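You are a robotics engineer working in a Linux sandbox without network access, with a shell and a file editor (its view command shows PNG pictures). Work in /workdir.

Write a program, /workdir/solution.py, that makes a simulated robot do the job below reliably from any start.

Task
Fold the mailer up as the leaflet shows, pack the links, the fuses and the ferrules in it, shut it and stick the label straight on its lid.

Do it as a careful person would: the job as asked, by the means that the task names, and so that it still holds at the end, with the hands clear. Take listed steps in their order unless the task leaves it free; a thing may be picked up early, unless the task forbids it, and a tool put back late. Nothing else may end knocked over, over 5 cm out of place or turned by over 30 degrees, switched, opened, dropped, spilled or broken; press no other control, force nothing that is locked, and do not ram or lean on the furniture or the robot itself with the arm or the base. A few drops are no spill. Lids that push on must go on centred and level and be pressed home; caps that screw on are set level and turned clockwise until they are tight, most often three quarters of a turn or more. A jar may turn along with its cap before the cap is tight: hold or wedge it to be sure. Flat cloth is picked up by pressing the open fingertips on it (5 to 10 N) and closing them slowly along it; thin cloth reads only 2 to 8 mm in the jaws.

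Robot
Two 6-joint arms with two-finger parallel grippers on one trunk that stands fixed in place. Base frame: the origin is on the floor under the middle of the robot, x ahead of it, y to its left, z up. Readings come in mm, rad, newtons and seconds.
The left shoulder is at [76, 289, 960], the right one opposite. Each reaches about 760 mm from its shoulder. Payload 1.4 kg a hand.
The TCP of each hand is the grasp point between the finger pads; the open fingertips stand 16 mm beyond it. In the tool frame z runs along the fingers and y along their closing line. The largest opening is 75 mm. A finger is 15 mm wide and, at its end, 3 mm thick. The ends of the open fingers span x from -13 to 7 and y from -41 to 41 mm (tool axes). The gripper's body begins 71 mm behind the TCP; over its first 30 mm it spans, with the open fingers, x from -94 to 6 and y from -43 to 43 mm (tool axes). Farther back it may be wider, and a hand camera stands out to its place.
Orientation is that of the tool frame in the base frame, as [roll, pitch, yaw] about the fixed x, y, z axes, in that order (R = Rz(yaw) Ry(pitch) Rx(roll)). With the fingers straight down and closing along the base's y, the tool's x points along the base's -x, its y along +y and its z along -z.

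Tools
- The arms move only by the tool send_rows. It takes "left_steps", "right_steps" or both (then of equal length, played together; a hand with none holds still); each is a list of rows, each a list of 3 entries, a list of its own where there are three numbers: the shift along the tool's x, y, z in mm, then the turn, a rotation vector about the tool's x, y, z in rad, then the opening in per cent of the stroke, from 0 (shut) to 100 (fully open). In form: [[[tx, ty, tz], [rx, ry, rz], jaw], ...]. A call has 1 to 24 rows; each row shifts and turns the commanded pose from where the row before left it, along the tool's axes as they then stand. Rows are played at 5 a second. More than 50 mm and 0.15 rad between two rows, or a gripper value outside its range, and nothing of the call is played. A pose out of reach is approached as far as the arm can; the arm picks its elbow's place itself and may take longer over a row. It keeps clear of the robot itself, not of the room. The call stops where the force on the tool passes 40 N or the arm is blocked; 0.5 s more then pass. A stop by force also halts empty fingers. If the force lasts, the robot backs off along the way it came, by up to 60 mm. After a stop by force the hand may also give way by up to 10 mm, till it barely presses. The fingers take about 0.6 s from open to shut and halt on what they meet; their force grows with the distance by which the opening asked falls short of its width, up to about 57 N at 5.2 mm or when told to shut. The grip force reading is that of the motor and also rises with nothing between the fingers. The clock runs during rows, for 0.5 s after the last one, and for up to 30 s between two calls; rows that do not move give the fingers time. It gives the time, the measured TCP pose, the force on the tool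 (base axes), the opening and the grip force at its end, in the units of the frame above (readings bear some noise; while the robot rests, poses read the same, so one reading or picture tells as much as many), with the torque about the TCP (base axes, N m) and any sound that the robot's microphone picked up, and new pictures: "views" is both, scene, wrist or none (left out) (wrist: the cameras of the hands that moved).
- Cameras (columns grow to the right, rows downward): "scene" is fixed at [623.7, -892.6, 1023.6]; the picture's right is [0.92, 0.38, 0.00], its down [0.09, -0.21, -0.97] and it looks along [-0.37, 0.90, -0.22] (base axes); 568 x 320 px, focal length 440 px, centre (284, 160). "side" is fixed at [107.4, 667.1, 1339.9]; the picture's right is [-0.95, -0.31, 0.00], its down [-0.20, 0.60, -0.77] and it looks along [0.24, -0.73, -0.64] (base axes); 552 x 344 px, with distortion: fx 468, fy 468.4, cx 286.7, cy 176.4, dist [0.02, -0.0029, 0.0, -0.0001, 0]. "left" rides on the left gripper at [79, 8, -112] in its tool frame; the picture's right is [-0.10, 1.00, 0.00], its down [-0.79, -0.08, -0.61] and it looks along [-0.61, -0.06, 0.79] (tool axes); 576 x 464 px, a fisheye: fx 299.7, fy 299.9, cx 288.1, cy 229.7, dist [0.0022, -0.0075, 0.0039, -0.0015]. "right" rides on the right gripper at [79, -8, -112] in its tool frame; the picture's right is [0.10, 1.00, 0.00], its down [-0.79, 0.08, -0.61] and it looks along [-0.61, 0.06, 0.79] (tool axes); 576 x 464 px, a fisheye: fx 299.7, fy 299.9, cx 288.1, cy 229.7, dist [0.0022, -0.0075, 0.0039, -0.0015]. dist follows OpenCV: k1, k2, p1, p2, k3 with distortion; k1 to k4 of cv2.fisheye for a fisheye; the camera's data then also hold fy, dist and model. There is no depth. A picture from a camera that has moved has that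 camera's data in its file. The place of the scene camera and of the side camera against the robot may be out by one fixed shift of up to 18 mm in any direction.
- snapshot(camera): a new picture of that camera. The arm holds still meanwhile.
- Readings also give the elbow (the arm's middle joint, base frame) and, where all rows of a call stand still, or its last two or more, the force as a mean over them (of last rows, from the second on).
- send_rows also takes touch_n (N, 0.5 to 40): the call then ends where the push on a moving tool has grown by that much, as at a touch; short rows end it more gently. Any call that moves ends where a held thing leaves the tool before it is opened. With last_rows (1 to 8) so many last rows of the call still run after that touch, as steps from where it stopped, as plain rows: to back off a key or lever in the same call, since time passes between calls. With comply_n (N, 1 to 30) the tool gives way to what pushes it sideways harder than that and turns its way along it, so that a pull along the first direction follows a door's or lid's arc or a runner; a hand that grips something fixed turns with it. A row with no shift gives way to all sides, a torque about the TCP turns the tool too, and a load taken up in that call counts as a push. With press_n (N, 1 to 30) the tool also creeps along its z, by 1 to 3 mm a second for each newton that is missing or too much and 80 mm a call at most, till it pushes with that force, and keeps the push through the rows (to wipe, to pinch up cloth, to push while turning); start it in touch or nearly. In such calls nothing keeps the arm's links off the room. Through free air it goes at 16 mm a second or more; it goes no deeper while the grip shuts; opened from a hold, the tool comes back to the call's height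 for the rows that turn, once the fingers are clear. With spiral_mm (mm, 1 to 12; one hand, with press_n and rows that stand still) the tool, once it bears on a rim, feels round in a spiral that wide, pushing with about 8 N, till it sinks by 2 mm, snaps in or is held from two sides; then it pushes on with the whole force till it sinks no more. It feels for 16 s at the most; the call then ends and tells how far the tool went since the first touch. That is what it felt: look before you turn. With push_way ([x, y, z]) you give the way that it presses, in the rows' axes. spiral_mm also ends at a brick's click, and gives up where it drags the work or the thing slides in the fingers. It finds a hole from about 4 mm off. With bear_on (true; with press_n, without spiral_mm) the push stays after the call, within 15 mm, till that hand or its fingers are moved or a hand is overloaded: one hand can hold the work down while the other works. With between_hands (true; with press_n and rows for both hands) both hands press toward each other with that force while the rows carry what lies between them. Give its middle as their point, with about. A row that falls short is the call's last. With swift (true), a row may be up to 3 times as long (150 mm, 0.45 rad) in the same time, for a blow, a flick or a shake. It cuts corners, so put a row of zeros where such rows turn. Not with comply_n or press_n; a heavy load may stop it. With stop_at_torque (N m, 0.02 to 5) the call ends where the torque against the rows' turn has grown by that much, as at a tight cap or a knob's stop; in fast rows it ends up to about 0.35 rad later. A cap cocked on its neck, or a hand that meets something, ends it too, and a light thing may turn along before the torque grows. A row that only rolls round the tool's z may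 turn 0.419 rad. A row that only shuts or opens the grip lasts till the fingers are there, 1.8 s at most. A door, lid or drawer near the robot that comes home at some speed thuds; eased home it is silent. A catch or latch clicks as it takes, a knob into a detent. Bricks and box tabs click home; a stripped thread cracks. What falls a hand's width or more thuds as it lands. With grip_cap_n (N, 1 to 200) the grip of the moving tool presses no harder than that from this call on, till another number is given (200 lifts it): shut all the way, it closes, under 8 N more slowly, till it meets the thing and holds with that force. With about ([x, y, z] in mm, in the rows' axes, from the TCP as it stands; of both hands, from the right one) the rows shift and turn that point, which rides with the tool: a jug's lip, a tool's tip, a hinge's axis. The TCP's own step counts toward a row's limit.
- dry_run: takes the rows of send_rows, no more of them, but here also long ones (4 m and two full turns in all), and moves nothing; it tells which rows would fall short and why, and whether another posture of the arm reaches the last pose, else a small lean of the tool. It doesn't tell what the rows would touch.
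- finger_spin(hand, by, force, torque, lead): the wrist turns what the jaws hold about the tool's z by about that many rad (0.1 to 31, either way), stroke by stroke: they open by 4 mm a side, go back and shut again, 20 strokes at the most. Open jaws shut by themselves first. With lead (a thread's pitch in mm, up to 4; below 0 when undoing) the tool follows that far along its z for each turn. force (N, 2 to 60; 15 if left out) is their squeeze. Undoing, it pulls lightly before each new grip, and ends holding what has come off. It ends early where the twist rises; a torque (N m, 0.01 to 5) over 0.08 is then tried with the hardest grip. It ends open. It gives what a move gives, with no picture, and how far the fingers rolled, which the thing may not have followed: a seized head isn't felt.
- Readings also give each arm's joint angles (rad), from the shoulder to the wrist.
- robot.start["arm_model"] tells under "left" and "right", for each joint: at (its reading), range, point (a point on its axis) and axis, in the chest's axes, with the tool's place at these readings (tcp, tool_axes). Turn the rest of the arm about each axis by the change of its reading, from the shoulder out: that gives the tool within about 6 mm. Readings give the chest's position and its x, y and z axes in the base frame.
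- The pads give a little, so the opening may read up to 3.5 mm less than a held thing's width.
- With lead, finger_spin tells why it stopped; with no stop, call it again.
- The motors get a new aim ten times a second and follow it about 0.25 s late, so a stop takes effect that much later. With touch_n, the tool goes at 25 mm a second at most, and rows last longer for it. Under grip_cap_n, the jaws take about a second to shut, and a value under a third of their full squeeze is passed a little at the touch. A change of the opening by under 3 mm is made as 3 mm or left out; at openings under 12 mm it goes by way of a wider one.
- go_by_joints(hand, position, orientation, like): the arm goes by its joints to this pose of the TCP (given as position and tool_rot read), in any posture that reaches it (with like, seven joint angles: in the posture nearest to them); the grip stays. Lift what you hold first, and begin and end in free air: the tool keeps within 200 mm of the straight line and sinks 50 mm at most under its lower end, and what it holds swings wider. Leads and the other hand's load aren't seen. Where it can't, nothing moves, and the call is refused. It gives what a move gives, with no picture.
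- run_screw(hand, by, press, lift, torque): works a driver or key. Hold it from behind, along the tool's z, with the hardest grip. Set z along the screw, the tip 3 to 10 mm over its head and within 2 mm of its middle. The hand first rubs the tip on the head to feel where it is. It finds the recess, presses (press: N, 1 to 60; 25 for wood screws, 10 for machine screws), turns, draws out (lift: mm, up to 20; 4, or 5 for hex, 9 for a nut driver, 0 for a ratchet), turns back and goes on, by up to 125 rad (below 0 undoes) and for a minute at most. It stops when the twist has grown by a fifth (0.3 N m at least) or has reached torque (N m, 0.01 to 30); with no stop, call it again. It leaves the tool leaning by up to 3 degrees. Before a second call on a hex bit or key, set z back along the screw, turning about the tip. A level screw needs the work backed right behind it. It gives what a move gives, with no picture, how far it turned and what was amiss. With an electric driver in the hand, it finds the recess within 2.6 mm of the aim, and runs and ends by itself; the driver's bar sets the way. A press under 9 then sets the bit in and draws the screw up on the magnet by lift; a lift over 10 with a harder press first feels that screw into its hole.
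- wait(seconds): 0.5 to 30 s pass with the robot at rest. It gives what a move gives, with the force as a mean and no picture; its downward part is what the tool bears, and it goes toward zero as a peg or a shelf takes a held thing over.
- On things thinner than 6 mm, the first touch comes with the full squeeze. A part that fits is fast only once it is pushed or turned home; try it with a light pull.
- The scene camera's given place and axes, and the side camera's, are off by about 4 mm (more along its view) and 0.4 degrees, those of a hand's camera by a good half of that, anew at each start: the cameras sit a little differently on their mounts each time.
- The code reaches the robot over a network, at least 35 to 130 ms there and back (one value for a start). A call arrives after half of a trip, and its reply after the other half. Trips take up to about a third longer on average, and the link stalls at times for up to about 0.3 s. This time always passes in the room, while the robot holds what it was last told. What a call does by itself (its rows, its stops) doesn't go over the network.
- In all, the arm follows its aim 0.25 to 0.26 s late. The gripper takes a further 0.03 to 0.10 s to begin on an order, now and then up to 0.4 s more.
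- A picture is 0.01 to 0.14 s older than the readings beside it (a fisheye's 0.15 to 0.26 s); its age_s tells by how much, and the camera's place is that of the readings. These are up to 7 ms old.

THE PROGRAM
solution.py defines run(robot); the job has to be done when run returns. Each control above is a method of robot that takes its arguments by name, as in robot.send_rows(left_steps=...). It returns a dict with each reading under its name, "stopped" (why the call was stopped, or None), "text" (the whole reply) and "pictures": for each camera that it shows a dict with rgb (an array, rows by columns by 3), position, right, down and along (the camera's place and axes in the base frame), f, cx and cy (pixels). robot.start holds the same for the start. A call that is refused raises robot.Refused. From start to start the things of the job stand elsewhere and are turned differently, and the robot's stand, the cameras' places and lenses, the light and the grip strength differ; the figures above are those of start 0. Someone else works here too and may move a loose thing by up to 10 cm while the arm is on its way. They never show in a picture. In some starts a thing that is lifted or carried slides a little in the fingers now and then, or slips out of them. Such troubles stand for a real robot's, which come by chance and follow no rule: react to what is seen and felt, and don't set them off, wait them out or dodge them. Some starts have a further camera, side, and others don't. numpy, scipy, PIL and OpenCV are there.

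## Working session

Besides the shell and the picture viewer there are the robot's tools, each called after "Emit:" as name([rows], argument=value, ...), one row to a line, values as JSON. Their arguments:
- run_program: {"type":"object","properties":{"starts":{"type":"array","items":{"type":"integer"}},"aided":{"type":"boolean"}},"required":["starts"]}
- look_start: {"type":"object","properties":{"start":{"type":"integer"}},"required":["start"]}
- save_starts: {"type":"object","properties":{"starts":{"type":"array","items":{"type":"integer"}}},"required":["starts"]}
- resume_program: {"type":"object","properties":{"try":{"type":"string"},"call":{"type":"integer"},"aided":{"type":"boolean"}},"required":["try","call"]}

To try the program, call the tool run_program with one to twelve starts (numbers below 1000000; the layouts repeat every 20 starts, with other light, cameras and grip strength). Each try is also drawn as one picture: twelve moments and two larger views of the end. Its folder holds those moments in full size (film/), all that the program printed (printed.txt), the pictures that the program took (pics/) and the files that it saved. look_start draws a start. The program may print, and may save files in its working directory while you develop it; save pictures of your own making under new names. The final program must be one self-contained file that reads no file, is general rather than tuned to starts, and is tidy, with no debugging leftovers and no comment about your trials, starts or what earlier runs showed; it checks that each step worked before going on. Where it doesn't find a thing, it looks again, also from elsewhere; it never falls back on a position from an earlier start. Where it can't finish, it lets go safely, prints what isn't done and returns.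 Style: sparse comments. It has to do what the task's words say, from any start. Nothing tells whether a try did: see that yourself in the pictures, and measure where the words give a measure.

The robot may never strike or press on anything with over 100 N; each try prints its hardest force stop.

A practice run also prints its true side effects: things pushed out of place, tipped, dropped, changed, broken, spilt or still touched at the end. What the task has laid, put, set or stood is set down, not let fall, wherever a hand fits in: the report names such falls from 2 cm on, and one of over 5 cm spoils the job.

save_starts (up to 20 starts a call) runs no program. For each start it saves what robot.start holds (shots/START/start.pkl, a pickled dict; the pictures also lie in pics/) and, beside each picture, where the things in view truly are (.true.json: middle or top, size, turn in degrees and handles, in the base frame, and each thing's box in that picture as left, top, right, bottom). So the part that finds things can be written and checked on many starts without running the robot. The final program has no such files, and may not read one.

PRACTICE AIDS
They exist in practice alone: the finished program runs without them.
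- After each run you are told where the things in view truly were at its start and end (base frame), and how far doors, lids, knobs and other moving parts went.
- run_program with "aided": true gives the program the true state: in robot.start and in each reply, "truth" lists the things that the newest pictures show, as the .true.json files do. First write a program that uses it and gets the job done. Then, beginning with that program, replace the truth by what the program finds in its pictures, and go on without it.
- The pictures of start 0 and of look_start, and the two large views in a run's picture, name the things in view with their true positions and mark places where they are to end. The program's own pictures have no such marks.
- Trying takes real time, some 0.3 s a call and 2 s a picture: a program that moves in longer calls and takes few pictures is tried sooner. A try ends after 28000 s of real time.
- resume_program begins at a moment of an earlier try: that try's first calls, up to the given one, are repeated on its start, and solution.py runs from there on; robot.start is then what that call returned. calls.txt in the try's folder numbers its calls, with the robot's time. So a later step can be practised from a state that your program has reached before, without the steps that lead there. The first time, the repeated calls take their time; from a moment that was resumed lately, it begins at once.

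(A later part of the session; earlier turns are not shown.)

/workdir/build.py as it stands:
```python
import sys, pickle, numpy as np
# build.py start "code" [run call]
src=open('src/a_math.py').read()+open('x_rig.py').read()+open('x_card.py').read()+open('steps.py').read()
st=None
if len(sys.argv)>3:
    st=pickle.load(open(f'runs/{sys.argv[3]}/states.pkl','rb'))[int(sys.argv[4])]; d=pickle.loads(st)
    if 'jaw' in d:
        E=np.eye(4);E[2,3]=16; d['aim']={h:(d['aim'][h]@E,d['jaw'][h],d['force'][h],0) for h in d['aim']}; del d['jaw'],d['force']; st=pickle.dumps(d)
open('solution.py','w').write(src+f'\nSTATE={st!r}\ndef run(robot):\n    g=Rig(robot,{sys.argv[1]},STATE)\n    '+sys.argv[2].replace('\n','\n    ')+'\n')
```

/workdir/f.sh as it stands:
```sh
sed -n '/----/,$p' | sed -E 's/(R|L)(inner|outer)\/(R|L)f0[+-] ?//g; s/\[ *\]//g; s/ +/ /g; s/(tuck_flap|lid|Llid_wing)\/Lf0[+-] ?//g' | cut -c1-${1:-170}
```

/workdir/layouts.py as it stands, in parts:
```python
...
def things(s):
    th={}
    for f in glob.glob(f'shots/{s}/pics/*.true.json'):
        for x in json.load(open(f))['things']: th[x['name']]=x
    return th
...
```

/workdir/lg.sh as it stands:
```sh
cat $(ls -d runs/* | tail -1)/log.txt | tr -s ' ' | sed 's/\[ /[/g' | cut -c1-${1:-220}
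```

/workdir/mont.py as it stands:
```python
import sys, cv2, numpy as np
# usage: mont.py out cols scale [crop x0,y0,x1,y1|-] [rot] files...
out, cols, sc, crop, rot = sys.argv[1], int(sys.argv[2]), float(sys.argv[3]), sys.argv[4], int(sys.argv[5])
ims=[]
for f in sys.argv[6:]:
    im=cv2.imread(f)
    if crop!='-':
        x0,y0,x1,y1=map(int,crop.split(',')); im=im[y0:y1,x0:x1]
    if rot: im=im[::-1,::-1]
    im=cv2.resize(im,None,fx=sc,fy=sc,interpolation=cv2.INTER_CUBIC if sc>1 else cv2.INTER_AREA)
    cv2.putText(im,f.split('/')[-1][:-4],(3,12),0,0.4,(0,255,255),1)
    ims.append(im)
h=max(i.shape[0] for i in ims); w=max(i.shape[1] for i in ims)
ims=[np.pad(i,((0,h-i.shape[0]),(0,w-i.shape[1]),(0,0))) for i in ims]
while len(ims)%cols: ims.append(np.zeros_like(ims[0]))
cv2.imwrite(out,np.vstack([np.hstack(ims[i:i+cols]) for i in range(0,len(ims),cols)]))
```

```bash
cd /workdir && cat src/a_math.py && cat d.py && wc rep.py scan.py flatfit.py calib2.py && ./lg.sh 200 | tail -20
```

```text
import math

import cv2
import numpy as np
from scipy.ndimage import map_coordinates
from scipy.spatial.transform import Rotation

HANDS = ('left', 'right')
UP = np.array([0.0, 0.0, 1.0])
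TIP = 16.0


# ---------------------------------------------------------------- geometry

def unit(v):
    v = np.asarray(v, float)
    return v / np.linalg.norm(v)


def rot(v):
    return cv2.Rodrigues(np.asarray(v, float))[0]


def rotvec(R):
    return Rotation.from_matrix(R).as_rotvec()


def pose(p=(0, 0, 0), R=None):
    T = np.eye(4)
    T[:3, 3] = p
    if R is not None:
        T[:3, :3] = R
    return T


def inv(T):
    return pose(-T[:3, :3].T @ T[:3, 3], T[:3, :3].T)


def apply(T, P):
    return np.asarray(P, float) @ T[:3, :3].T + T[:3, 3]


def screw(point, axis, angle):
    R = rot(np.asarray(axis, float) * angle)
    return pose(point - R @ point, R)


def twist(x):
    return pose(x[:3], rot(x[3:6]))


def gap(A, B):
    return np.r_[B[:3, 3] - A[:3, 3], rotvec(B[:3, :3] @ A[:3, :3].T)]


def blend(A, B, s):
    d = gap(A, B) * s
    return pose(A[:3, 3] + d[:3], rot(d[3:]) @ A[:3, :3])


def axes(z, x):
    z = unit(z)
    x = unit(x - z * np.dot(x, z))
    return np.c_[x, np.cross(z, x), z]


def flat(x, y, z, yaw):
    return pose((x, y, z), rot(UP * yaw))


def yaw_of(T):
    return math.atan2(T[1, 0], T[0, 0])


def wrap(a):
    return (a + math.pi) % (2 * math.pi) - math.pi


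# -------------------------------------------------------------- kinematics

SIDE = {'left': 1, 'right': -1}
JOINT_AT = np.array([[60, 0, 919.1], [80, 0, 960], [80, 0, 1224], [325, 0, 1284], [399, 0, 1323.5], [434.3, 0, 1284]])
JOINT_ZERO = np.array([0, 0, math.pi / 2, 0, math.pi / 2, 0])
JOINT_LOW = np.array([-2.583, -1.535, 0.035, -1.535, 0.035, -2.059])
JOINT_HIGH = np.array([3.019, 2.059, 3.054, 1.535, 3.106, 2.059])
TOOL_ZERO = pose((565.3, 0, 1240), axes((1, 0, 0), (0, 0, -1)))
UPPER, FORE, FORE_TILT = 264.0, math.hypot(245, 60), math.atan2(60, 245)


def chain(hand, q):
    """The tool's pose, and each joint's point and axis, at joint angles q."""
    s = SIDE[hand]
    ways = np.array([[0, 0, -s], [0, 1, 0], [0, 1, 0], [0, 1, 0], [0, 0, s], [-s, 0, 0]], float)
    T = pose((0, 300 * s, 0))
    points, turned = [], []
    for at, way, angle in zip(JOINT_AT, ways, q - JOINT_ZERO):
        points.append(apply(T, at))
        turned.append(T[:3, :3] @ way)
        T = T @ screw(at, way, angle)
    return T @ TOOL_ZERO, np.array(points), np.array(turned)


def forward(hand, q):
    return chain(hand, q)[0]


def inverse(hand, T):
    """Elbow-up joint angles for a tool pose, and their least margin to a limit (negative: out of reach)."""
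    s = SIDE[hand]
    w = apply(T, (-44, 0, -166.3)) - (60, 300 * s, 960)
    heading = math.atan2(w[1], w[0])
    R = rot(-UP * heading) @ T[:3, :3]
    z = R[:, 2]
    pitch = math.atan2(-z[2], z[0])
    pitch += 2 * math.pi * (pitch < -2)
    swing = math.asin(np.clip(z[1], -1, 1))
    x = rot(-UP * swing) @ rot((0, -pitch, 0)) @ R[:, 0]
    roll = math.atan2(x[1], -x[2])
    r = math.hypot(w[0], w[1]) - 20 - 74 * math.cos(pitch)
    h = w[2] + 74 * math.sin(pitch)
    c = (r * r + h * h - UPPER ** 2 - FORE ** 2) / (2 * UPPER * FORE)
    bend = math.acos(np.clip(c, -1, 1))
    lean = math.atan2(r, h) - math.atan2(FORE * math.sin(bend), UPPER + FORE * math.cos(bend))
    elbow = bend + FORE_TILT
    q = np.array([-s * heading, lean, elbow, pitch - lean - elbow + math.pi / 2, math.pi / 2 + s * swing, -s * roll])
    margin = min((q - JOINT_LOW).min(), (JOINT_HIGH - q).min(), (0.97 - c) * 2)
    return q, margin
import sys,os
from rep import *
exec(open('x_rig.py').read()+open('x_card.py').read()+open('steps.py').read())
def begin(name=None,**k):
    r=Robot(**k)
    if name:
        st,gs=pickle.load(open(f'st/{name}.pkl','rb')); r.__dict__.update(st); r.start=r.reply(); return r,Rig(r,0,gs)
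    return r,Rig(r,0)
def keep(name,r,g): os.makedirs('st',exist_ok=True); pickle.dump((r.save(),g.state()),open(f'st/{name}.pkl','wb'))
def cheat(r,name,a):
    i=r.names.index(name); r.c[i]=(a-.7)/1.115; r.j[i]=a+9; r.d.qpos[r.ja[i]]=D(a); r.tick(100)
def place(r,g,x,y,yaw=0,**ang):
    d=r.d; d.qpos[:3]=np.array([x,y,721.4])/1000; d.qpos[3:7]=[cosd(yaw/2),0,0,sind(yaw/2)]; d.qvel[:]=0; g.M=flat(x,y,721.4,D(yaw))
    for n,a in ang.items():
        for i,m in enumerate(r.names):
            if n.replace('_',' ') in m and not(n=='lid' and m!='lid'): r.c[i]=(a-.7)/1.115*(a>0); r.j[i]=a; d.qpos[r.ja[i]]=D(a); r.peak[i]=max(a/.6+11,0)*(a>0)
def clear(r,ways,lim=30,draw=None):
    "least distances: arms, slab, card vs non-tip parts, table; joint margin"
    m,d=r.m,r.d; mg=9
    for h,w in ways.items():
        q,k=inverse(h,w.T@inv(END)); mg=min(mg,k); a=m.joint(h+'0').qposadr[0]; d.qpos[a:a+8]=np.r_[q-JOINT_ZERO,w.jaw/2000,w.jaw/2000]
    mujoco.mj_kinematics(m,d); G={h:[i for i in range(m.ngeom) if m.geom(i).name.startswith(h+' ') and m.geom(i).name.split()[1][:4] in('fore','moto','palm','neck','came','fing','stal')] for h in ways}
    nm=lambda i:m.geom(i).name.replace('left ','L').replace('right ','R').replace('finger','f').replace(' wall','')
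    def least(A,B):
        k,a,b=min((mujoco.mj_geomDistance(m,d,a,b,.06,None)*1000 or 99,a,b) for a in A for b in B); return f'{nm(a)}/{nm(b)} {k:.0f}; ' if k<lim else ''
    t=least(*G.values()) if len(G)>1 else ''
    for h in G:
        B=[i for i in G[h] if 'finger0' not in m.geom(i).name]; t+=least([i for i in G[h] if 'fore' not in m.geom(i).name],[r.slabg])+least(B,range(1,18))+least([i for i in B if 'finger1' not in m.geom(i).name],[0])
    if draw: r.shot(draw)
    return t+(f'JOINT {mg:.2f}' if mg<.12 else '')
if __name__=='__main__':
    try: exec(sys.argv[1])
    finally:
        print(open('log.txt').read().replace('base/Rf0+','').replace('base/Rf0-','').replace('base/Lf0+','').replace('base/Lf0-','').replace('[ ]','').replace('  ',' '))
        if r.frames: r.sheet()
  134   731 11995 rep.py
   51   244  4089 scan.py
   59   170  3712 flatfit.py
   30   100  1695 calib2.py
  274  1245 21491 total
33 snap left [0 0] 2 back=155 Lback_ear=-51 Rback_ear=-51 
34 off l e[-1 0 1] F[-4 -2 1] [0 0] 2 back=91 Lback_ear=-24 Rback_ear=-24 
35 r e[2 2 1] F[1 -1 -2] [0 0] 2 Lback_ear=-24 Rback_ear=-24 
36 l e[0 0 1] F[3 -1 -1] r e[-1 0 1] F[-3 -1 0] [0 0] 2 Lback_ear=-24 Rback_ear=-24 
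37 down l e[-2 2 -3] F[0 0 6] r e[-1 -1 -1] F[-1 0 8] [0 0] 2 Lback_ear=-24 Rback_ear=-24 
38 drag l e[1 3 -3] F[-2 0 7] r e[-3 -2 0] F[-2 -1 8] [40 -1] 0 Lback_ear=-24 Rback_ear=-24 
39 drag l e[-5 3 -3] F[0 0 6] r e[-9 -2 0] F[-3 -1 9] [0 0] 0 Lback_ear=-24 Rback_ear=-24 
40 drag l e[-6 3 -3] F[-1 0 8] r e[-10 -2 0] F[-1 0 9] [6 0] 0 Lback_ear=-24 Rback_ear=-24 
41 l e[-2 -1 0] F[2 0 -2] r e[-1 2 0] F[4 0 -2] [0 0] 0 Lback_ear=-24 Rback_ear=-24 
STALE front wall
47 held r e[-10 -4 -3] F[-2 0 27] [0 0] 0 Lback_ear=-24 Rback_ear=-24 
49 l e[-1 1 0] F[-2 3 0] [0 0] 0 back=88 front=26 Rback_ear=-24 
50 l e[-1 1 0] F[0 2 3] [0 0] 0 back=88 front=26 Rback_ear=-24 
51 up l e[1 -2 3] F[-5 4 2] [0 0] 0 back=88 front=90 Rback_ear=-24 
52 140 l e[-3 -3 2] F[-6 1 4] [0 0] 0 back=88 front=136 Rback_ear=-24 
53 over l e[-8 -2 5] F[-7 3 19] [0 0] 0 back=88 front=143 Lfront_ear=-9 Rback_ear=-24 Rfront_ear=-10 
55 snap left [0 0] 0 back=88 front=150 Lfront_ear=-32 Rback_ear=-24 Rfront_ear=-32 
56 off l e[1 1 2] F[0 -1 -2] [0 0] 0 front=88 Lfront_ear=-14 Rback_ear=-24 Rfront_ear=-14 
STALE back wall
87.6 88.4
```

```bash
cd /workdir && cat rep.py && cat scan.py && ls runs | tail -5 && ls runs/051_start16 runs/051_start16/pics | tail -30
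```

```text
"""My own rough model of arms + blank, for designing motions offline."""
import mujoco, sys
exec(open('src/a_math.py').read())
D=math.radians
def mir(P): return [(u,-v) for u,v in P]
def rect(u0,u1,v0,v1): return [(u0,v0),(u1,v0),(u1,v1),(u0,v1)]
EAR=[(54.5,79.9),(57,127),(104,127),(119,103),(120.5,79.9)]
WING=[(125.5,72),(127,85),(131,95),(142,111),(155,124),(167,134),(194,134),(216,72)]
TUCK=[(222.4,68),(268,66.5),(281,61),(287,47)]
PAN={'base':(None,None,None,0,rect(-51.5,51.5,-83.1,83.1)),
 'front wall':('base',(-51.5,0),(0,1),160,rect(-122.4,-51.5,-79.9,79.9)),
 'back wall':('base',(51.5,0),(0,-1),160,rect(51.5,122.4,-79.9,79.9)),
 'lid':('back wall',(122.4,0),(0,-1),144,rect(122.4,222.4,-72,72)),
 'tuck flap':('lid',(222.4,0),(0,-1),136,TUCK+mir(TUCK)[::-1])}
for n,s in (('left',1),('right',-1)):
    m=lambda P,a=1:[(a*u,s*v) for u,v in P]
    PAN.update({n+' front ear':('front wall',(0,s*79.9),(s,0),66,m(EAR,-1)),n+' back ear':('back wall',(0,s*79.9),(s,0),66,m(EAR)),
     n+' lid wing':('lid',(0,s*72),(s,0),90,m(WING)),n+' outer wall':('base',(0,s*83.1),(s,0),105,m(rect(-52.8,52.8,83.1,154.2))),
     n+' wall top':(n+' outer wall',(0,s*154.2),(s,0),108,m(rect(-48.5,48.5,154.2,161.1))),
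     n+' inner wall':(n+' wall top',(0,s*161.1),(s,0),97,m([(-48.3,161.1),(48.3,161.1),(45.5,230),(-45.5,230)]))})
FING=[(0,2,-3.5,5),(30,6.9,-22,6),(50,15,-38,6),(68,23,-62,6),(76,23.5,-94,6),(87,23.5,-94,6)]
f=lambda a:' '.join('%.6g'%x for x in np.ravel(a))
mm=lambda a:f(np.array(a,float)/1000)
class Refused(Exception): pass
class Robot:
    Refused=Refused
    def __init__(s,x=340,y=0,yaw=0,k=.11,dens=.5,mu=.55,muf=.75,frac=.535,seed=None):
        A='';B='';act='';s.frac=frac
        def panel(n):
            nonlocal A
            par,at,ax,L,P=PAN[n]; A+=f'<mesh name="{n}" vertex="{mm([(u,v,z) for u,v in P for z in (-1.35,1.35)])}"/>'
            j=f'<joint name="{n}" pos="{mm((*at,0))}" axis="{f((*ax,0))}" range="{D(-60)} {D(170)}" armature="2e-6" damping="{k*L/105*.02}" solimplimit=".99 .999 .001"/>' if par else '<freejoint/>'
            w=f'pos="{mm((x,y,721.4))}" euler="0 0 {D(yaw)}"' if not par else ''
            return f'<body name="{n}" {w}>{j}<geom name="{n}" type="mesh" mesh="{n}" density="{dens/.0027}" friction="{mu}" rgba=".85 .65 .4 1"/>'+''.join(panel(c) for c in PAN if PAN[c][0]==n)+'</body>'
        B+=panel('base')
        for i in range(len(FING)-1):
            for sg in (1,-1): A+=f'<mesh name="f{i}{sg}" vertex="{mm([(xx,sg*yy,16-d) for d,t,x0,x1 in FING[i:i+2] for xx in (x0,x1) for yy in (0,t)])}"/>'
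        for h in HANDS:
            sd=SIDE[h]; ways=[[0,0,-sd],[0,1,0],[0,1,0],[0,1,0],[0,0,sd],[-sd,0,0]]; ct=2 if sd>0 else 4
            G=f'contype="{ct}" conaffinity="{7-ct}" friction="{muf}" rgba="{".45 .5 .7 1" if sd>0 else ".45 .65 .5 1"}" mass="0"'
            B+=f'<body pos="0 {.3*sd} 0" gravcomp="1">'; nxt=list(JOINT_AT[1:])+[np.array([480,0,1284])]
            for i in range(6):
                kp=80 if i<3 else 10
                B+=f'<body gravcomp="1"><inertial pos="{mm((JOINT_AT[i]+nxt[i])/2)}" mass="{[.2,1.4,1,.45,.4,.6][i]}" diaginertia=".001 .001 .001"/><joint name="{h}{i}" pos="{mm(JOINT_AT[i])}" axis="{f(ways[i])}" armature="{.03 if i<3 else .002}" damping="{5 if i<3 else 1}" frictionloss="{kp*[3,12,7,5,7,5.5][i]/1000}" solimpfriction=".999 .9999 .001" solreffriction=".005 1"/>'
                act+=f'<position joint="{h}{i}" kp="{kp}"/>'
                if i==2: B+=f'<geom name="{h} forearm" type="capsule" size=".03" fromto="{mm([(140,0,1284),(325,0,1284)])}" {G}/>'
                if i==3: B+=f'<geom name="{h} motor" type="cylinder" size=".03" fromto="{mm([(399,0,1320),(399,0,1380)])}" {G}/>'
            B+=f'<body name="{h}" gravcomp="1" pos="{mm(TOOL_ZERO[:3,3])}" xyaxes="{f(TOOL_ZERO[:3,:2].T)}"><geom name="{h} palm" type="box" pos="{mm((-44,0,-82))}" size="{mm((50,42,11))}" {G}/><geom name="{h} neck" type="cylinder" size=".029" fromto="{mm([(-44,0,-90),(-44,0,-190)])}" {G}/><geom name="{h} camera" type="box" pos="{mm((84,8*sd,-118))}" size="{mm((12,12,12))}" {G}/><geom name="{h} stalk" type="capsule" size=".004" fromto="{mm([(-20,0,-118),(79,8*sd,-118)])}" {G}/>'
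            for sg in (1,-1):
                B+=f'<body gravcomp="1"><inertial pos="0 0 -.04" mass=".05" diaginertia="2e-5 2e-5 2e-5"/><joint name="{h}f{sg}" type="slide" axis="0 {sg} 0" armature=".3" damping="150"/>'+''.join(f'<geom name="{h} finger{i}{"+-"[sg<0]}" type="mesh" mesh="f{i}{sg}" {G}/>' for i in range(len(FING)-1))+'</body>'
                act+=f'<position joint="{h}f{sg}" kp="22000" forcerange="-57 57"/>'
            B+='</body>'*8
        B+='<body><geom name="slab" type="box" pos=".072 0 .825" size=".1 .4 .035" contype="0" conaffinity="0" group="3" rgba="0 0 0 0"/></body>'
        s.m=m=mujoco.MjModel.from_xml_string(f'<mujoco><compiler angle="radian"/><option timestep=".001" integrator="implicitfast" cone="elliptic" impratio="5" tolerance="1e-7"/><default><geom solimp=".99 .999 .001" solref=".0025 1"/></default><asset>{A}</asset><worldbody><geom name="table" type="plane" pos="0 0 .72" size="1 1 1" friction="{mu}" rgba=".8 .82 .8 1"/>{B}</worldbody><actuator>{act}</actuator></mujoco>')
        s.d=d=mujoco.MjData(m); s.names=list(PAN)[1:]; s.ja=np.array([m.joint(n).qposadr[0] for n in s.names]); s.ji=np.array([m.joint(n).id for n in s.names])
        s.k=np.array([k*PAN[n][3]/105 for n in s.names]); s.c=np.zeros(16); s.j=np.zeros(16); s.age=np.zeros(16); s.locked=np.zeros(16,bool)
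        s.cmd={};s.qc={};s.jaw={h:75. for h in HANDS};s.cap={h:57 for h in HANDS}; s.frames=[]; s.touch={}; s.peak=np.zeros(16); s.film=0; s.tf=0
        for i,h in enumerate(HANDS):
            s.cmd[h]=pose((300,SIDE[h]*250,950),axes(-UP,(-1,0,0))); s.qc[h]=inverse(h,s.cmd[h])[0]; a=m.joint(h+'0').qposadr[0]
            d.qpos[a:a+8]=d.ctrl[8*i:8*i+8]=np.r_[s.qc[h]-JOINT_ZERO,.0375,.0375]
        s.big=[[i for i in range(m.ngeom) if m.geom(i).name.startswith(h+' ') and m.geom(i).name.split()[1][:4] in('fore','moto','palm','neck','came','fing') and m.geom(i).name[-2:-1] not in list("024")] for h in HANDS]; s.near=s.slab=99; s.slabg=m.geom('slab').id
        s.tick(30); s.start=s.reply()
    def tick(s,n=1):
        m,d=s.m,s.d
        for _ in range(n):
            q=np.degrees(d.qpos[s.ja]); s.peak=np.maximum(s.peak,q); up=s.c+.7+.115*abs(s.c); load=(q-11)*.64>up
            s.age=np.where(load,s.age+.01,0); s.c=np.maximum(s.c,((q-11)*(s.frac+.125*(1-np.exp(-s.age/15)))-.7)/1.115*(q>12)-99*(q<=12)); s.c=np.minimum(s.c,q+30)
            b=(.7+.115*abs(s.c))/4; s.j=np.clip(s.j,q-b,q+b)
            for i in (s.names.index('left outer wall'),s.names.index('right outer wall')):
                if not s.locked[i] and q[i]>80 and q[i:i+3].sum()>267.5 and abs(q[i+1]-90)<25: s.locked[i:i+3]=True
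            pk=np.maximum(s.peak,11); kk=s.k*57.3*(1+.001*(pk-11))/(11+(1-s.frac)*(pk-11)); m.jnt_stiffness[s.ji]=np.where(s.locked,.5,5*kk); m.qpos_spring[s.ja]=np.radians(np.where(s.locked,90,(s.c+4*s.j)/5))
            mujoco.mj_step(m,d,10)
            if round(d.time*100)%5==0:
                for c in d.contact:
                    a,b=sorted((c.geom1,c.geom2))
                    if b>17 and c.dist<0: s.touch[m.geom(a).name+'/'+m.geom(b).name.replace('left ','L').replace('right ','R').replace('finger','f')]=1
            if s.film and d.time>s.tf: s.tf=d.time+s.film; s.shot()
    def check(s):
        m=s.m; d=Robot.d2=getattr(Robot,'d2',None) or mujoco.MjData(m); d.qpos[:]=s.d.qpos
        for h in HANDS: a=m.joint(h+'0').qposadr[0]; d.qpos[a:a+6]=s.qc[h]-JOINT_ZERO
        from fitcap import armgap
        s.near=min(s.near,armgap({h:forward(h,s.qc[h]) for h in HANDS},s.jaw)[0])
        for a in s.big[0]+s.big[1]: s.slab=min(s.slab,(mujoco.mj_geomDistance(m,d,a,s.slabg,.03,None)*1000 or 99) if 'fore' not in m.geom(a).name else 99)
    def angles(s): return dict(zip(s.names,np.degrees(s.d.qpos[s.ja])))
    def frame(s,n): b=s.d.body(n); return pose(b.xpos*1000,b.xmat.reshape(3,3))
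    def reply(s,text=''):
        r={'clock':round(s.d.time,1),'stopped':None,'text':text,'pictures':{}}
        for i,h in enumerate(HANDS):
            a=s.m.joint(h+'0').qposadr[0]; q=s.d.qpos[a:a+6]+JOINT_ZERO; T,P,W=chain(h,q)
            J=np.r_[np.cross(W,(T[:3,3]-P)/1000).T,W.T]
            r[h+'_position']=T[:3,3]; r[h+'_tool_rot']=Rotation.from_matrix(T[:3,:3]).as_euler('xyz'); r[h+'_gripper_width']=round(s.d.qpos[a+6:a+8].sum()*1000,1)
            r[h+'_force']=-np.linalg.lstsq(J.T,s.d.actuator_force[8*i:8*i+6],rcond=1e-3)[0][:3]
        B=s.frame('base'); r['truth']=[dict(name='mailer',centre=list(B[:3,3].round(1)),yaw=round(math.degrees(yaw_of(B))-90,1),tilt=round(math.degrees(math.acos(min(1,B[2,2])))))]+[dict(name='mailer '+n,now=round(a,1)) for n,a in s.angles().items()]
        if s.touch: r['text']+='['+' '.join(k.replace('left ','L').replace('right ','R').replace(' wall','').replace(' ','_') for k in s.touch)+']'
        r['text']+=(f' ARMS{s.near:.0f}' if s.near<30 else '')+(f' SLAB{s.slab:.0f}' if s.slab<15 else ''); s.near=s.slab=99
        s.touch={}
        return r
    def send_rows(s,left_steps=None,right_steps=None,grip_cap_n=None,**kw):
        rows={h:r for h,r in zip(HANDS,(left_steps,right_steps)) if r}; text=''
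        for n in range(len(list(rows.values())[0])+3):
            go={}
            for h in rows:
                i=HANDS.index(h); q=s.qc[h]
                if grip_cap_n: s.m.actuator_forcerange[8*i+6:8*i+8]=-min(57,grip_cap_n),min(57,grip_cap_n)
                if n<len(rows[h]):
                    t,w,j=rows[h][n]; s.cmd[h]=s.cmd[h]@twist(np.r_[t,w]); q,mg=inverse(h,s.cmd[h]); s.jaw[h]=j*.75
                    if mg<0: text=f'{h} out of reach {q.round(2)}'
                go[h]=(s.qc[h],q); s.qc[h]=q
            s.check()
            for k in range(20):
                for h,(a,b) in go.items():
                    i=8*HANDS.index(h); s.d.ctrl[i:i+6]=a+(b-a)*(k+1)/20-JOINT_ZERO
                    s.d.ctrl[i+6:i+8]+=np.clip((s.jaw[h] if s.jaw[h]>0 else -3)/2000-s.d.ctrl[i+6],-.0006,.0006)*(s.jaw[h]>0 or s.d.ctrl[i+6]>0)
                s.tick()
        return s.reply(text)
    def wait(s,seconds): s.tick(int(seconds*100)); return s.reply()
    def snapshot(s,camera): return {}
    def save(s): return {k:(mujoco.MjData.__copy__(v) if k=='d' else __import__('copy').deepcopy(v)) for k,v in s.__dict__.items() if k not in('m','frames','shot')}
    def shot(s,tag='',views=None,W=230,H=190):
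        ims=[]
        for az,el in views or getattr(s,'views',((150,25),)):
            al=-np.array([math.cos(D(az))*math.cos(D(el)),math.sin(D(az))*math.cos(D(el)),math.sin(D(el))]); ri=unit(np.cross(al,UP)); do=np.cross(al,ri)
            o=s.d.body('base').xpos+np.array(getattr(s,'centre',(20,0,60)))/1000-al*.9; X,Y=np.meshgrid(np.arange(W)-W/2,np.arange(H)-H/2); F=getattr(s,'zoom',480)
            V=al+X[...,None]/F*ri+Y[...,None]/F*do; gid=np.zeros(W*H,np.int32); dist=np.zeros(W*H); nr=np.zeros(W*H*3)
            V=V.reshape(-1,3); V/=np.linalg.norm(V,axis=1)[:,None]; nr=nr.reshape(-1,3); ray=mujoco.mj_ray
            for i in range(W*H): ray(s.m,s.d,o,V[i],None,1,-1,gid[i:i+1],nr[i])
            im=s.m.geom_rgba[gid][:,:3]*(.55+.45*abs(nr.reshape(-1,3)@unit((.3,.5,.8))))[:,None]; im=im.reshape(H,W,3); G=s.m.geom_bodyid[gid].reshape(H,W)
            im[:-1,:-1][(G[1:,:-1]!=G[:-1,:-1])|(G[:-1,1:]!=G[:-1,:-1])]*=.4; ims.append(im)
        im=np.ascontiguousarray((np.vstack(ims)[...,::-1]*255).astype(np.uint8)); cv2.putText(im,f'{s.d.time:.1f} {tag}',(3,12),0,.45,(0,0,200)); s.frames.append(im)
    def sheet(s,cols=6,out='v/a.png'):
        F=s.frames+[s.frames[0]*0]*(-len(s.frames)%cols); cv2.imwrite(out,np.vstack([np.hstack(F[i:i+cols]) for i in range(0,len(F),cols)]))
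if __name__=='__main__':
    import time; t=time.time(); r=Robot(); r.wait(5); print(time.time()-t, r.m.body_subtreemass[1]); r.shot(); print(time.time()-t); r.sheet(1)
from d import *
FP=np.array([(0,2,-3.5),(16,4.5,-13),(30,7,-22),(50,15,-38),(68,23,-62),(76,23.5,-94),(87,23.5,-94)])
def _grid(P,st=5):
    P=np.array(P,float); G=np.stack(np.meshgrid(np.arange(P[:,0].min(),P[:,0].max(),st),np.arange(P[:,1].min(),P[:,1].max(),st)),-1).reshape(-1,2)
    G=G[[cv2.pointPolygonTest(np.float32(P),tuple(map(float,p)),False)>0 for p in G]]
    Ed=np.vstack([np.linspace(a,b,int(np.linalg.norm(a-b)/2)+2) for a,b in zip(P,np.roll(P,1,0))]); G=np.vstack([G.reshape(-1,2),Ed]); return np.c_[G,np.zeros(len(G))]
GRID={n:_grid(PAN[n][4]) for n in PAN}
def frames(ang):
    F={'base':np.eye(4)}
    for n,(par,at,ax,_,_) in PAN.items():
        if par: F[n]=F[par]@screw(np.array([*at,0.]),np.array([*ax,0.]),D(ang(n)))
    return F
def card(M,**A):
    def ang(n):
        a=0
        for k,v in A.items():
            if k.replace('_',' ') in n and not(k=='lid' and n!='lid'): a=v
        return a
    F=frames(ang); return {n:apply(M@F[n],GRID[n]) for n in PAN}
def seg(P,a,b): t=np.clip((P-a)@(b-a)/((b-a)@(b-a)),0,1); return np.linalg.norm(P-a-t[:,None]*(b-a),axis=1)
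def box(P,c,h): q=abs(P-c)-h; return np.linalg.norm(np.maximum(q,0),axis=1)+np.minimum(q.max(1),0)
def cyl(P,a,b,r):
    e=unit(b-a); t=(P-a)@e; q=np.c_[np.linalg.norm(P-a-t[:,None]*e,axis=1)-r,abs(t-np.linalg.norm(b-a)/2)-np.linalg.norm(b-a)/2]; return np.linalg.norm(np.maximum(q,0),axis=1)+np.minimum(q.max(1),0)
def links(h,T):
    q,mg=inverse(h,T); A=pose((0,300*SIDE[h],0)); ways=np.array([[0,0,-SIDE[h]],[0,1,0],[0,1,0],[0,1,0]],float); out=[]
    for at,w,a in zip(JOINT_AT,ways,q-JOINT_ZERO): A=A@screw(at,w,a); out.append(A)
    return apply(out[2],[(140,0,1284),(325,0,1284)]),apply(out[3],[(399,0,1320),(399,0,1380)]),apply(out[3],[(325,0,1284),(399,0,1330)]),mg
def sdf(h,w,P,tip=12):
    T=w.T@inv(END); Q=apply(inv(T),P); d=16-Q[:,2]; y=abs(Q[:,1])-w.jaw/2; fo,mo,li,mg=links(h,T); A=np.array
    q=np.c_[np.maximum(tip-d,d-87),np.maximum(Q[:,0]-6,(np.interp(d,FP[:,0],FP[:,2])-Q[:,0])*.75),np.maximum(-y,(y-np.interp(d,FP[:,0],FP[:,1]))*.95)]
    return {'finger':np.linalg.norm(np.maximum(q,0),axis=1)+np.minimum(q.max(1),0),'palm':box(Q,(-44,0,-82),(50,42,11)),'neck':cyl(Q,A([-44,0,-90.]),A([-44,0,-190.]),29),'camera':np.minimum(box(Q,(84,8*SIDE[h],-118),(12,12,12)),seg(Q,A([-20,0,-118.]),A([79,8*SIDE[h],-118.]))-4),'motor':np.minimum(cyl(P,*mo,30),seg(P,*li)-28),'fore':seg(P,*fo)-30}
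def skin(h,w):
    T=w.T@inv(END); fo,mo,li,mg=links(h,T); j=w.jaw/2
    P=[(x,s*(j+t),16-d) for d,t,x0 in FP for x in (x0,(x0+6)/2,6) for s in (1,-1)]+[(x,y,z) for x in (-94,-44,6) for y in (-42,0,42) for z in (-71,-93)]+[(84+a,8*SIDE[h]+b,-118+c) for a in (-12,12) for b in (-12,12) for c in (-12,12)]
    B=np.vstack([apply(T,[(-44,0,z) for z in range(-110,-171,-20)]),np.linspace(mo[0],mo[0]+(mo[1]-mo[0])*.7,3),np.linspace(*li,3)]); F=np.linspace(*fo,8)
    return np.vstack([apply(T,P),B,F]),np.r_[np.zeros(len(P)),np.full(len(B)+len(F),30)],mg
def least(ways,C,skip=(),tip=12,n=1):
    o=[]; names=[k for k in C if k not in skip]; P=np.vstack([C[k] for k in names]); who=np.repeat(names,[len(C[k]) for k in names]); S={h:skin(h,w) for h,w in ways.items()}
    for h,w in ways.items():
        for k,v in sdf(h,w,P,tip).items(): i=v.argmin(); o.append((v[i]-1.4,h[0].upper()+k+'/'+who[i].replace('left ','L').replace('right ','R').replace(' wall','')))
        Q,rad,mg=S[h]; o+=[(mg*200,h[0]+'joint'),((box(Q,(72,0,825),(100,400,35))-rad)[:-8].min()-12,h[0]+'slab'),((Q[:,2]-rad)[18:].min()-720,h[0]+'table')]
    if len(ways)>1: o.append((arms(ways)[0]-15,'arms'))
    o=[(round(a),b) for a,b in sorted(o)]; return o[0] if n==1 else o[:n]
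def rig(x=372,y=0,yaw=0):
    g=Rig.__new__(Rig); g.M=flat(x,y,721.4,D(yaw)); return g
def cmdway(h,w):
    q,m=inverse(h,w.T@inv(END)); _,PP,AA=chain(h,q)
    return w._replace(T=forward(h,q+np.cross(AA,w.T[:3,3]-PP)@w.force/1000/KP)@END)
def arms(ways,start=0):
    from fitcap import armgap
    return armgap({h:forward(h,inverse(h,cmdway(h,w).T@inv(END))[0]-CAL[start,h]) for h,w in ways.items()},{h:w.jaw for h,w in ways.items()})
047_start5
048_start5
049_start5
050_start16
051_start16
056_left.json
056_left.png
056_right.json
056_right.png
058_scene.json
058_scene.png
059_side.json
059_side.png
060_left.json
060_left.png
061_right.json
061_right.png
069_left.json
069_left.png
070_left.json
070_left.png
071_left.json
071_left.png
075_left.json
075_left.png
076_left.json
076_left.png
077_scene.json
077_scene.png
078_side.json
078_side.png
079_left.json
079_left.png
080_right.json
080_right.png
```

```bash
cd /workdir && ls runs/037* runs/041* | head -30; for r in 036 037 040 041 042; do echo == $r; sed -n '/^def run/,$p' runs/${r}_*/solution.py 2>/dev/null | cut -c1-300; done; cat runs/037*/log.txt | tr -s ' ' | cut -c1-170
```

```text
runs/037_start16:
calls.txt
film
film.png
log.txt
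pics
printed.txt
solution.py
states.pkl

runs/041_start16:
calls.txt
film
film.png
log.txt
pics
printed.txt
solution.py
states.pkl
== 036
def run(robot):
    g=Rig(robot,16,STATE)
    g.look(); side_hold(g,L)
    ear2(g,R,1); g.look(); need(g,'right back ear',60); ear2(g,R,-1); g.look(); need(g,'right front ear',60)
== 037
def run(robot):
    g=Rig(robot,16,STATE)
    g.look(); ear2(g,R,-1); g.look(); need(g,'right front ear',60)
    release(g,L,50); base_hold(g,L,top=50)
    side_up(g,R); g.look(); i0=g.angle('right inner wall')+g.angle('right wall top'); assert i0>8; side_up2(g,R,i0); g.look(); need(g,'right outer wall',60); side_roll(g,R); side_off(g,R); g.snap('scene')
== 040
def run(robot):
    g=Rig(robot,16,STATE)
    g.look(); side_palm(g,R); log(g.r['right_gripper_width']); side_off(g,R); g.snap('scene')
== 041
def run(robot):
    g=Rig(robot,16,STATE)
    g.look(); g.quiet=1; nudge(g,R,1); g.go({R:[g.way(R,(0,150,140),15,30,135)]}); nudge(g,R,-1)
    release(g,L,50); base_hold(g,L,top=50); g.quiet=0; side_all(g,R); g.snap('scene')
== 042
def run(robot):
    g=Rig(robot,16,STATE)
    g.look(); h=R; g.at={h:(6,0,-80)}
    w=lambda z,jaw,F=0,**k: g.way(h,(20,79.7,z),38,0,180,jaw,force=(.2*F,0,-F),**{'step':5,**k})
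    g.go({h:[w(21,15),w(21,15),w(21,12)]},'loose',views='wrist',grip_cap_n=4)
    F=12
    while F<38:
        g.go({h:[w(15,12,F)]*3},f'palm{F}',views='wrist'); log(g.local(h),g.r[h+'_gripper_width'])
        f=np.linalg.norm(g.r[h+'_force'])
        if f>34: break
        F+=10 if f<20 else 4
    g.wait(10); g.go({h:[w(15,12,F)]*2},'waited',views='wrist')
    g.go({h:[w(15,0,F)]*6},'both',views='wrist',grip_cap_n=50)
    g.go({h:[w(19,0),w(19,20),w(28,20)]},'eased',views='wrist'); g.at={}; side_off(g,h)
54 r e[-2 -1 0] F[ 0 -2 1] [0 0] -1 front=82 
55 ear2 r e[-7 2 0] F[-3 -3 2] [0 0] -1 front=72 Rback_ear=92 Rfront_ear=159 
57 off r e[0 0 0] F[ 0 0 -2] [0 0] -1 Rback_ear=92 Rfront_ear=95 
58 l e[-1 -1 1] F[ 1 0 -3] [0 0] -1 Rback_ear=92 Rfront_ear=95 
59 held l e[-11 6 -3] F[ 2 0 24] [ 2 -2] -1 back=63 front=72 Rfront_ear=95 
60 r e[-1 -1 -2] F[-3 0 -1] [ 1 -2] -1 back=63 front=72 Llid_wing=27 
61 r e[-2 0 -1] F[-1 0 7] [ 1 -2] -1 back=63 front=72 
62 pinned r e[-2 0 0] F[ -2 -13 7] l e[-11 5 -3] F[ 2 4 26] [ 1 -2] -1 back=63 front=72 
63 creased r e[-2 -2 -5] F[ 1 -2 1] [ 1 -2] -1 back=63 front=72 Rfront_ear=95 Rinner=56 Rwall_top=13 
64 let r e[-1 0 0] F[ 0 0 -2] l e[-11 6 -3] F[ 1 0 24] [ 1 -2] -1 back=63 front=72 Rinner=25 
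65 r e[-2 1 -1] F[ 0 -1 0] [0 0] -1 back=63 front=72 Rinner=25 
67 stood r e[-1 1 -1] F[-2 -3 1] [0 0] -1 front=72 Rback_ear=92 Rfront_ear=95 Rinner=51 Router=84 Rwall_top=11 
68 over r e[-4 -4 -5] F[-2 -3 3] [0 0] -1 front=72 Rback_ear=96 Rfront_ear=99 Rinner=90 Router=93 Rwall_top=14 
69 down r e[ 4 15 20] F[-2 -2 1] stopped in row 6 (right hand): the held thing left the tool; the commanded pose is now the measured one [2 3] -1 front=75 Rback_ear=99 Rf
```

View /workdir/runs/051_start16/pics/078_side.png

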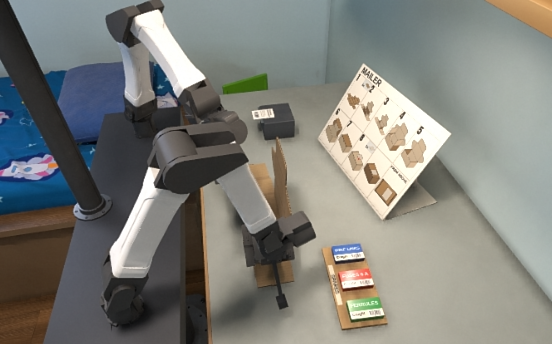

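```bash
cd /workdir && ls st && python3 -c "
from layouts import things
T=things(16)
for k,t in (T.items() if isinstance(T,dict) else enumerate(T)):
    if 'mailer ' not in t['name']: print(t['name'],t.get('centre'),t.get('size'),t.get('yaw'))
" ; cat runs/051_start16/calls.txt | tail -8; sed -n '/^def run/,$p' solution.py
```

```text
b1.pkl
b28.pkl
back.pkl
bo.pkl
bound.pkl
caps.pkl
coll.pkl
e0.pkl
e1.pkl
ear.pkl
ears.pkl
fo.pkl
fp.pkl
front.pkl
side0.pkl
side1.pkl
stood.pkl
up.pkl
walls.pkl
wing.pkl
mailer [324.0, 10.0, 721.0] [166.0, 103.0, 3.0] -87.0
links [565.0, -179.0, 737.0] [76.0, 46.0, 16.0] -4.0
fuses [560.0, -257.0, 737.0] [76.0, 46.0, 16.0] -4.0
ferrules [554.0, -334.0, 737.0] [76.0, 46.0, 16.0] -4.0
label [441.0, 424.0, 795.0] [55.0, 75.0, 0.0] -91.0
53 143.3 s send_rows
54 151.9 s wait
55 151.9 s snapshot
56 155.7 s send_rows
57 155.8 s snapshot
58 155.9 s snapshot
59 155.9 s snapshot
60 156.0 s snapshot
def run(robot):
    g=Rig(robot,16,STATE)
    g.look(); back_over(g); g.look()
    release(g,R,60); drag(g,370,g.M[1,3],0); g.look(); front_over(g); g.look(); log(g.angle('back wall'),g.angle('front wall'))
```

```bash
cd /workdir && time python3 d.py "r,g=begin('walls'); r.shot=lambda *a:0
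place(r,g,369,10,0,back_wall=88,front_wall=88,back_ear=-24,front_ear=-14); r.tick(50); g.r=r.reply(); g.note(); log('----')
g.look(); g.go({L:[g.way(L,(-60,130,150),10,20,135),g.way(L,(20,200,130),5,40,180)]})
ear2(g,L,1,secs=1); g.look(); ear2(g,L,-1,secs=1); g.look(); keep('ears',r,g)
" | ./f.sh 200
```

```text
bash: ./f.sh: Permission denied
Exception ignored on flushing sys.stdout:
BrokenPipeError: [Errno 32] Broken pipe

real	0m7.229s
user	0m7.291s
sys	0m0.104s
```

```bash
cd /workdir && chmod +x f.sh && cat log.txt | ./f.sh 200
```

```text
----
46 l e[ 0 1 -1] F[-5 -1 0] [0 0] 0 back=85 front=86 lid=4 
47 l e[-1 -1 0] F[1 1 2] [0 0] 0 back=85 front=86 lid=4 
48 ear2 l e[ 2 -1 2] F[-5 5 4] [0 0] 0 back=71 front=86 Lback_ear=147 lid=4 [Lback_ear/Lf0-]
50 off l e[1 0 1] F[ 0 -1 -4] [0 0] 0 back=74 front=86 Lback_ear=77 lid=4 [Lback_ear/Lf0- ]
52 l e[0 0 0] F[-1 3 8] [0 0] 0 back=74 front=86 Lback_ear=77 lid=4 
53 ear2 l e[0 0 2] F[-3 4 4] [1 0] 0 back=74 front=81 Lback_ear=77 Lfront_ear=148 lid=4 [Lfront_ear/Lf0+ Lfront_ear/Lf0- Lfront_ear/Lf1-]
55 off l e[1 0 1] F[ 0 -1 -3] [0 0] 0 back=74 front=81 Lback_ear=77 Lfront_ear=78 lid=4 [Lfront_ear/Lf0- Lfront_ear/Lf0+ Lfront_ear/Lf1-]
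```

```bash
cd /workdir && python3 build.py 16 "g.look(); g.go({L:[g.way(L,(-60,130,150),10,20,135),g.way(L,(20,200,130),5,40,180)]})
ear2(g,L,1); g.look(); need(g,'left back ear',60); ear2(g,L,-1); g.look(); need(g,'left front ear',60)
log(g.angle('back wall'),g.angle('front wall')); nudge(g,L,1,top=98); g.go({L:[g.way(L,(0,150,140),15,30,135)]}); nudge(g,L,-1,top=98); log(g.angle('back wall'),g.angle('front wall'))
release(g,R,50); base_hold(g,R,top=50); side_all(g,L); g.snap('scene')" 051_start16 56
```

```text
(no output)
```

Emit:
resume_program(try="051_start16", call=56, aided=true)

```text
start 16: the program crashed; ended at 203 s after 22 calls; force stops 0; side effects: mb box right side is still touched; picture: runs/052_start16/film.png
truly, at the start (base frame, mm): mailer middle [324.0, 10.0, 721.0], turned -87.0 degrees; links middle [565.0, -179.0, 737.0], turned -4.0 degrees; mailer inside top [328.0, 10.0, 723.0], turned -87.0 degrees; fuses middle [560.0, -257.0, 737.0], turned -4.0 degrees; ferrules middle [554.0, -334.0, 737.0], turned -4.0 degrees; label middle [441.0, 424.0, 795.0], turned -91.0 degrees; mailer left outer wall middle [318.0, 129.0, 721.0], turned to -0.0 degrees (shut 90.0, open 0.0); mailer left wall top middle [316.0, 168.0, 721.0], turned to -0.0 degrees (shut 90.0, open 0.0); mailer left back ear middle [404.0, 117.0, 721.0], turned to 0.0 degrees (shut 90.0, open 0.0); mailer left front ear middle [233.0, 109.0, 721.0], turned to -0.0 degrees (shut 90.0, open 0.0); mailer left inner wall middle [314.0, 206.0, 721.0], turned to -0.0 degrees (shut 90.0, open 0.0); mailer back wall middle [411.0, 15.0, 721.0], turned to -0.0 degrees (shut 90.0, open 0.0); mailer front wall middle [237.0, 6.0, 721.0], turned to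 0.0 degrees (shut 90.0, open 0.0); mailer left lid wing middle [491.0, 117.0, 721.0], turned to 0.0 degrees (shut 90.0, open 0.0); mailer lid middle [496.0, 19.0, 721.0], turned to -0.0 degrees (shut 90.0, open 0.0); mailer right outer wall middle [330.0, -109.0, 721.0], turned to -0.0 degrees (shut 90.0, open 0.0)
truly, at the end (base frame, mm): mailer middle [372.0, 10.0, 722.0], turned -91.0 degrees; links middle [565.0, -179.0, 737.0], turned -4.0 degrees; mailer inside top [376.0, 10.0, 723.0], turned -91.0 degrees; fuses middle [560.0, -257.0, 737.0], turned -4.0 degrees; ferrules middle [554.0, -334.0, 737.0], turned -4.0 degrees; label middle [441.0, 424.0, 795.0], turned -91.0 degrees; mailer right wall top middle [369.0, -148.0, 721.0], turned to 0.7 degrees (shut 90.0, open 0.0); mailer right inner wall middle [369.0, -186.0, 722.0], turned to 0.1 degrees (shut 90.0, open 0.0); mailer right outer wall middle [370.0, -109.0, 721.0], turned to -0.1 degrees (shut 90.0, open 0.0); mailer right front ear middle [312.0, -91.0, 755.0], turned to -14.5 degrees (shut 90.0, open 0.0); mailer left front ear middle [322.0, 114.0, 756.0], turned to 2.9 degrees (shut 90.0, open 0.0); mailer right back ear middle [438.0, -92.0, 753.0], turned to -23.5 degrees (shut 90.0, open 0.0); mailer left wall top middle [375.0, 168.0, 722.0], turned to 1.1 degrees (shut 90.0, open 0.0); mailer left inner wall middle [375.0, 206.0, 723.0], turned to 0.7 degrees (shut 90.0, open 0.0); mailer left outer wall middle [374.0, 129.0, 722.0], turned to 0.0 degrees (shut 90.0, open 0.0); mailer left back ear middle [410.0, 87.0, 760.0], turned to 96.1 degrees (shut 90.0, open 0.0)
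truly, parts that move: mailer left outer wall turns from 90 (shut) to 0 (open) degrees: -0 at the start, -1 to -0 on the way, 0 at the end; mailer left wall top turns from 90 (shut) to 0 (open) degrees: -0 at the start, -0.1 to 1.3 on the way, 1.1 at the end; mailer left back ear turns from 90 (shut) to 0 (open) degrees: 0 at the start, -51.4 to 161.7 on the way, 96.1 at the end; mailer left front ear turns from 90 (shut) to 0 (open) degrees: -0 at the start, -32 to 5.1 on the way, 2.9 at the end; mailer left inner wall turns from 90 (shut) to 0 (open) degrees: -0 at the start, -0 to 1.2 on the way, 0.7 at the end; mailer back wall turns from 90 (shut) to 0 (open) degrees: -0 at the start, -0 to 154.8 on the way, 74.6 at the end; mailer front wall turns from 90 (shut) to 0 (open) degrees: 0 at the start, 0 to 149.8 on the way, 116 at the end; mailer left lid wing turns from 90 (shut) to 0 (open) degrees: 0 at the start, 0 to 0 on the way, 0 at the end
failed
```

```bash
cd /workdir && ./lg.sh 200; ls runs/052_start16/pics | tail -12
```

```text
57 l e[0 1 -1] F[-4 -2 0] [0 0] 0 Lback_ear=-24 Rback_ear=-24 Rfront_ear=-14 
STALE back wall
62 l e[-1 0 1] F[2 2 -1] [0 0] 0 back=88 Lback_ear=-24 Rback_ear=-24 Rfront_ear=-14 
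63 ear2 l e[7 -7 5] F[-3 2 2] [0 0] 0 back=75 front=88 Lback_ear=161 Lfront_ear=-14 Rback_ear=-24 Rfront_ear=-14 
65 off l e[1 1 1] F[1 -1 -3] [0 0] 0 Lback_ear=96 Rback_ear=-24 Rfront_ear=-14 
STALE front wall
STALE left front ear
75 l e[0 1 0] F[0 1 2] [0 0] 0 front=88 Lfront_ear=-14 Rback_ear=-24 Rfront_ear=-14 
76 ear2 l e[-20 2 0] F[-4 3 2] [1 0] 0 front=116 Lback_ear=96 Lfront_ear=5 Rback_ear=-24 Rfront_ear=-14 
78 off l e[1 -1 4] F[1 0 -1] [3 0] -1 Lback_ear=96 Lfront_ear=3 Rback_ear=-24 Rfront_ear=-14 
FAILED left front ear 2.9
094_scene.json
094_scene.png
095_side.json
095_side.png
096_left.json
096_left.png
097_right.json
097_right.png
100_left.json
100_left.png
103_left.json
103_left.png
```

```bash
cd /workdir && ls runs/052_start16/film; python3 mont.py v/a.png 3 0.8 - 0 runs/052_start16/pics/096_left.png runs/052_start16/pics/100_left.png runs/052_start16/pics/103_left.png
```

```text
00_65s.png
01_81s.png
02_87s.png
03_101s.png
04_115s.png
05_124s.png
06_140s.png
07_152s.png
08_176s.png
09_180s.png
10_191s.png
11_203s.png
```

View /workdir/v/a.png

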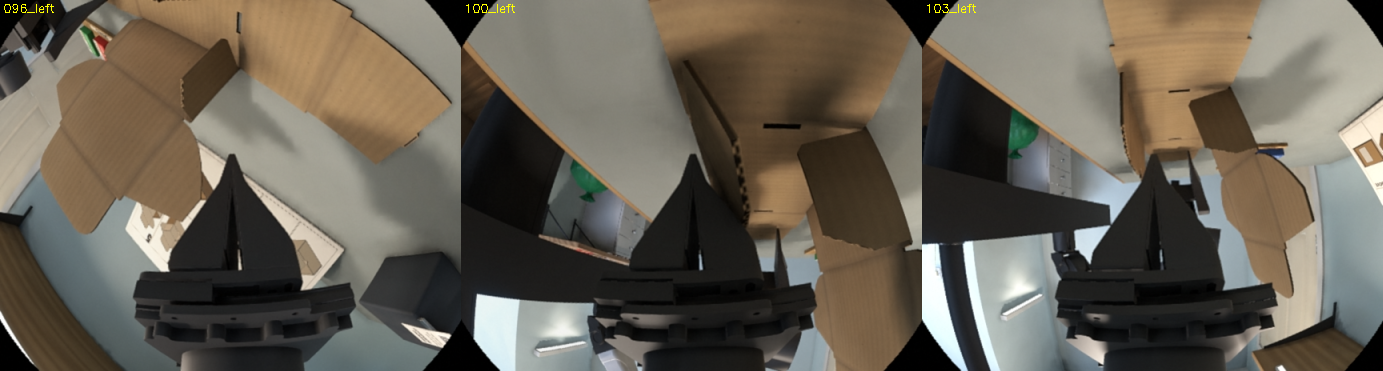

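```bash
cd /workdir && python3 build.py 16 "g.look(); h=L; at=lambda *p,**k: ear_at(g,h,-1,88,*p,**k)
for e,r in ((-10,38),(0,38),(10,37),(20,36),(30,35),(40,33),(60,31)):
    g.go({h:[at(e,r,2.3)]},f'e{e}',views='wrist'); log(g.local(h))" 052_start16 75
```

```text
(no output)
```

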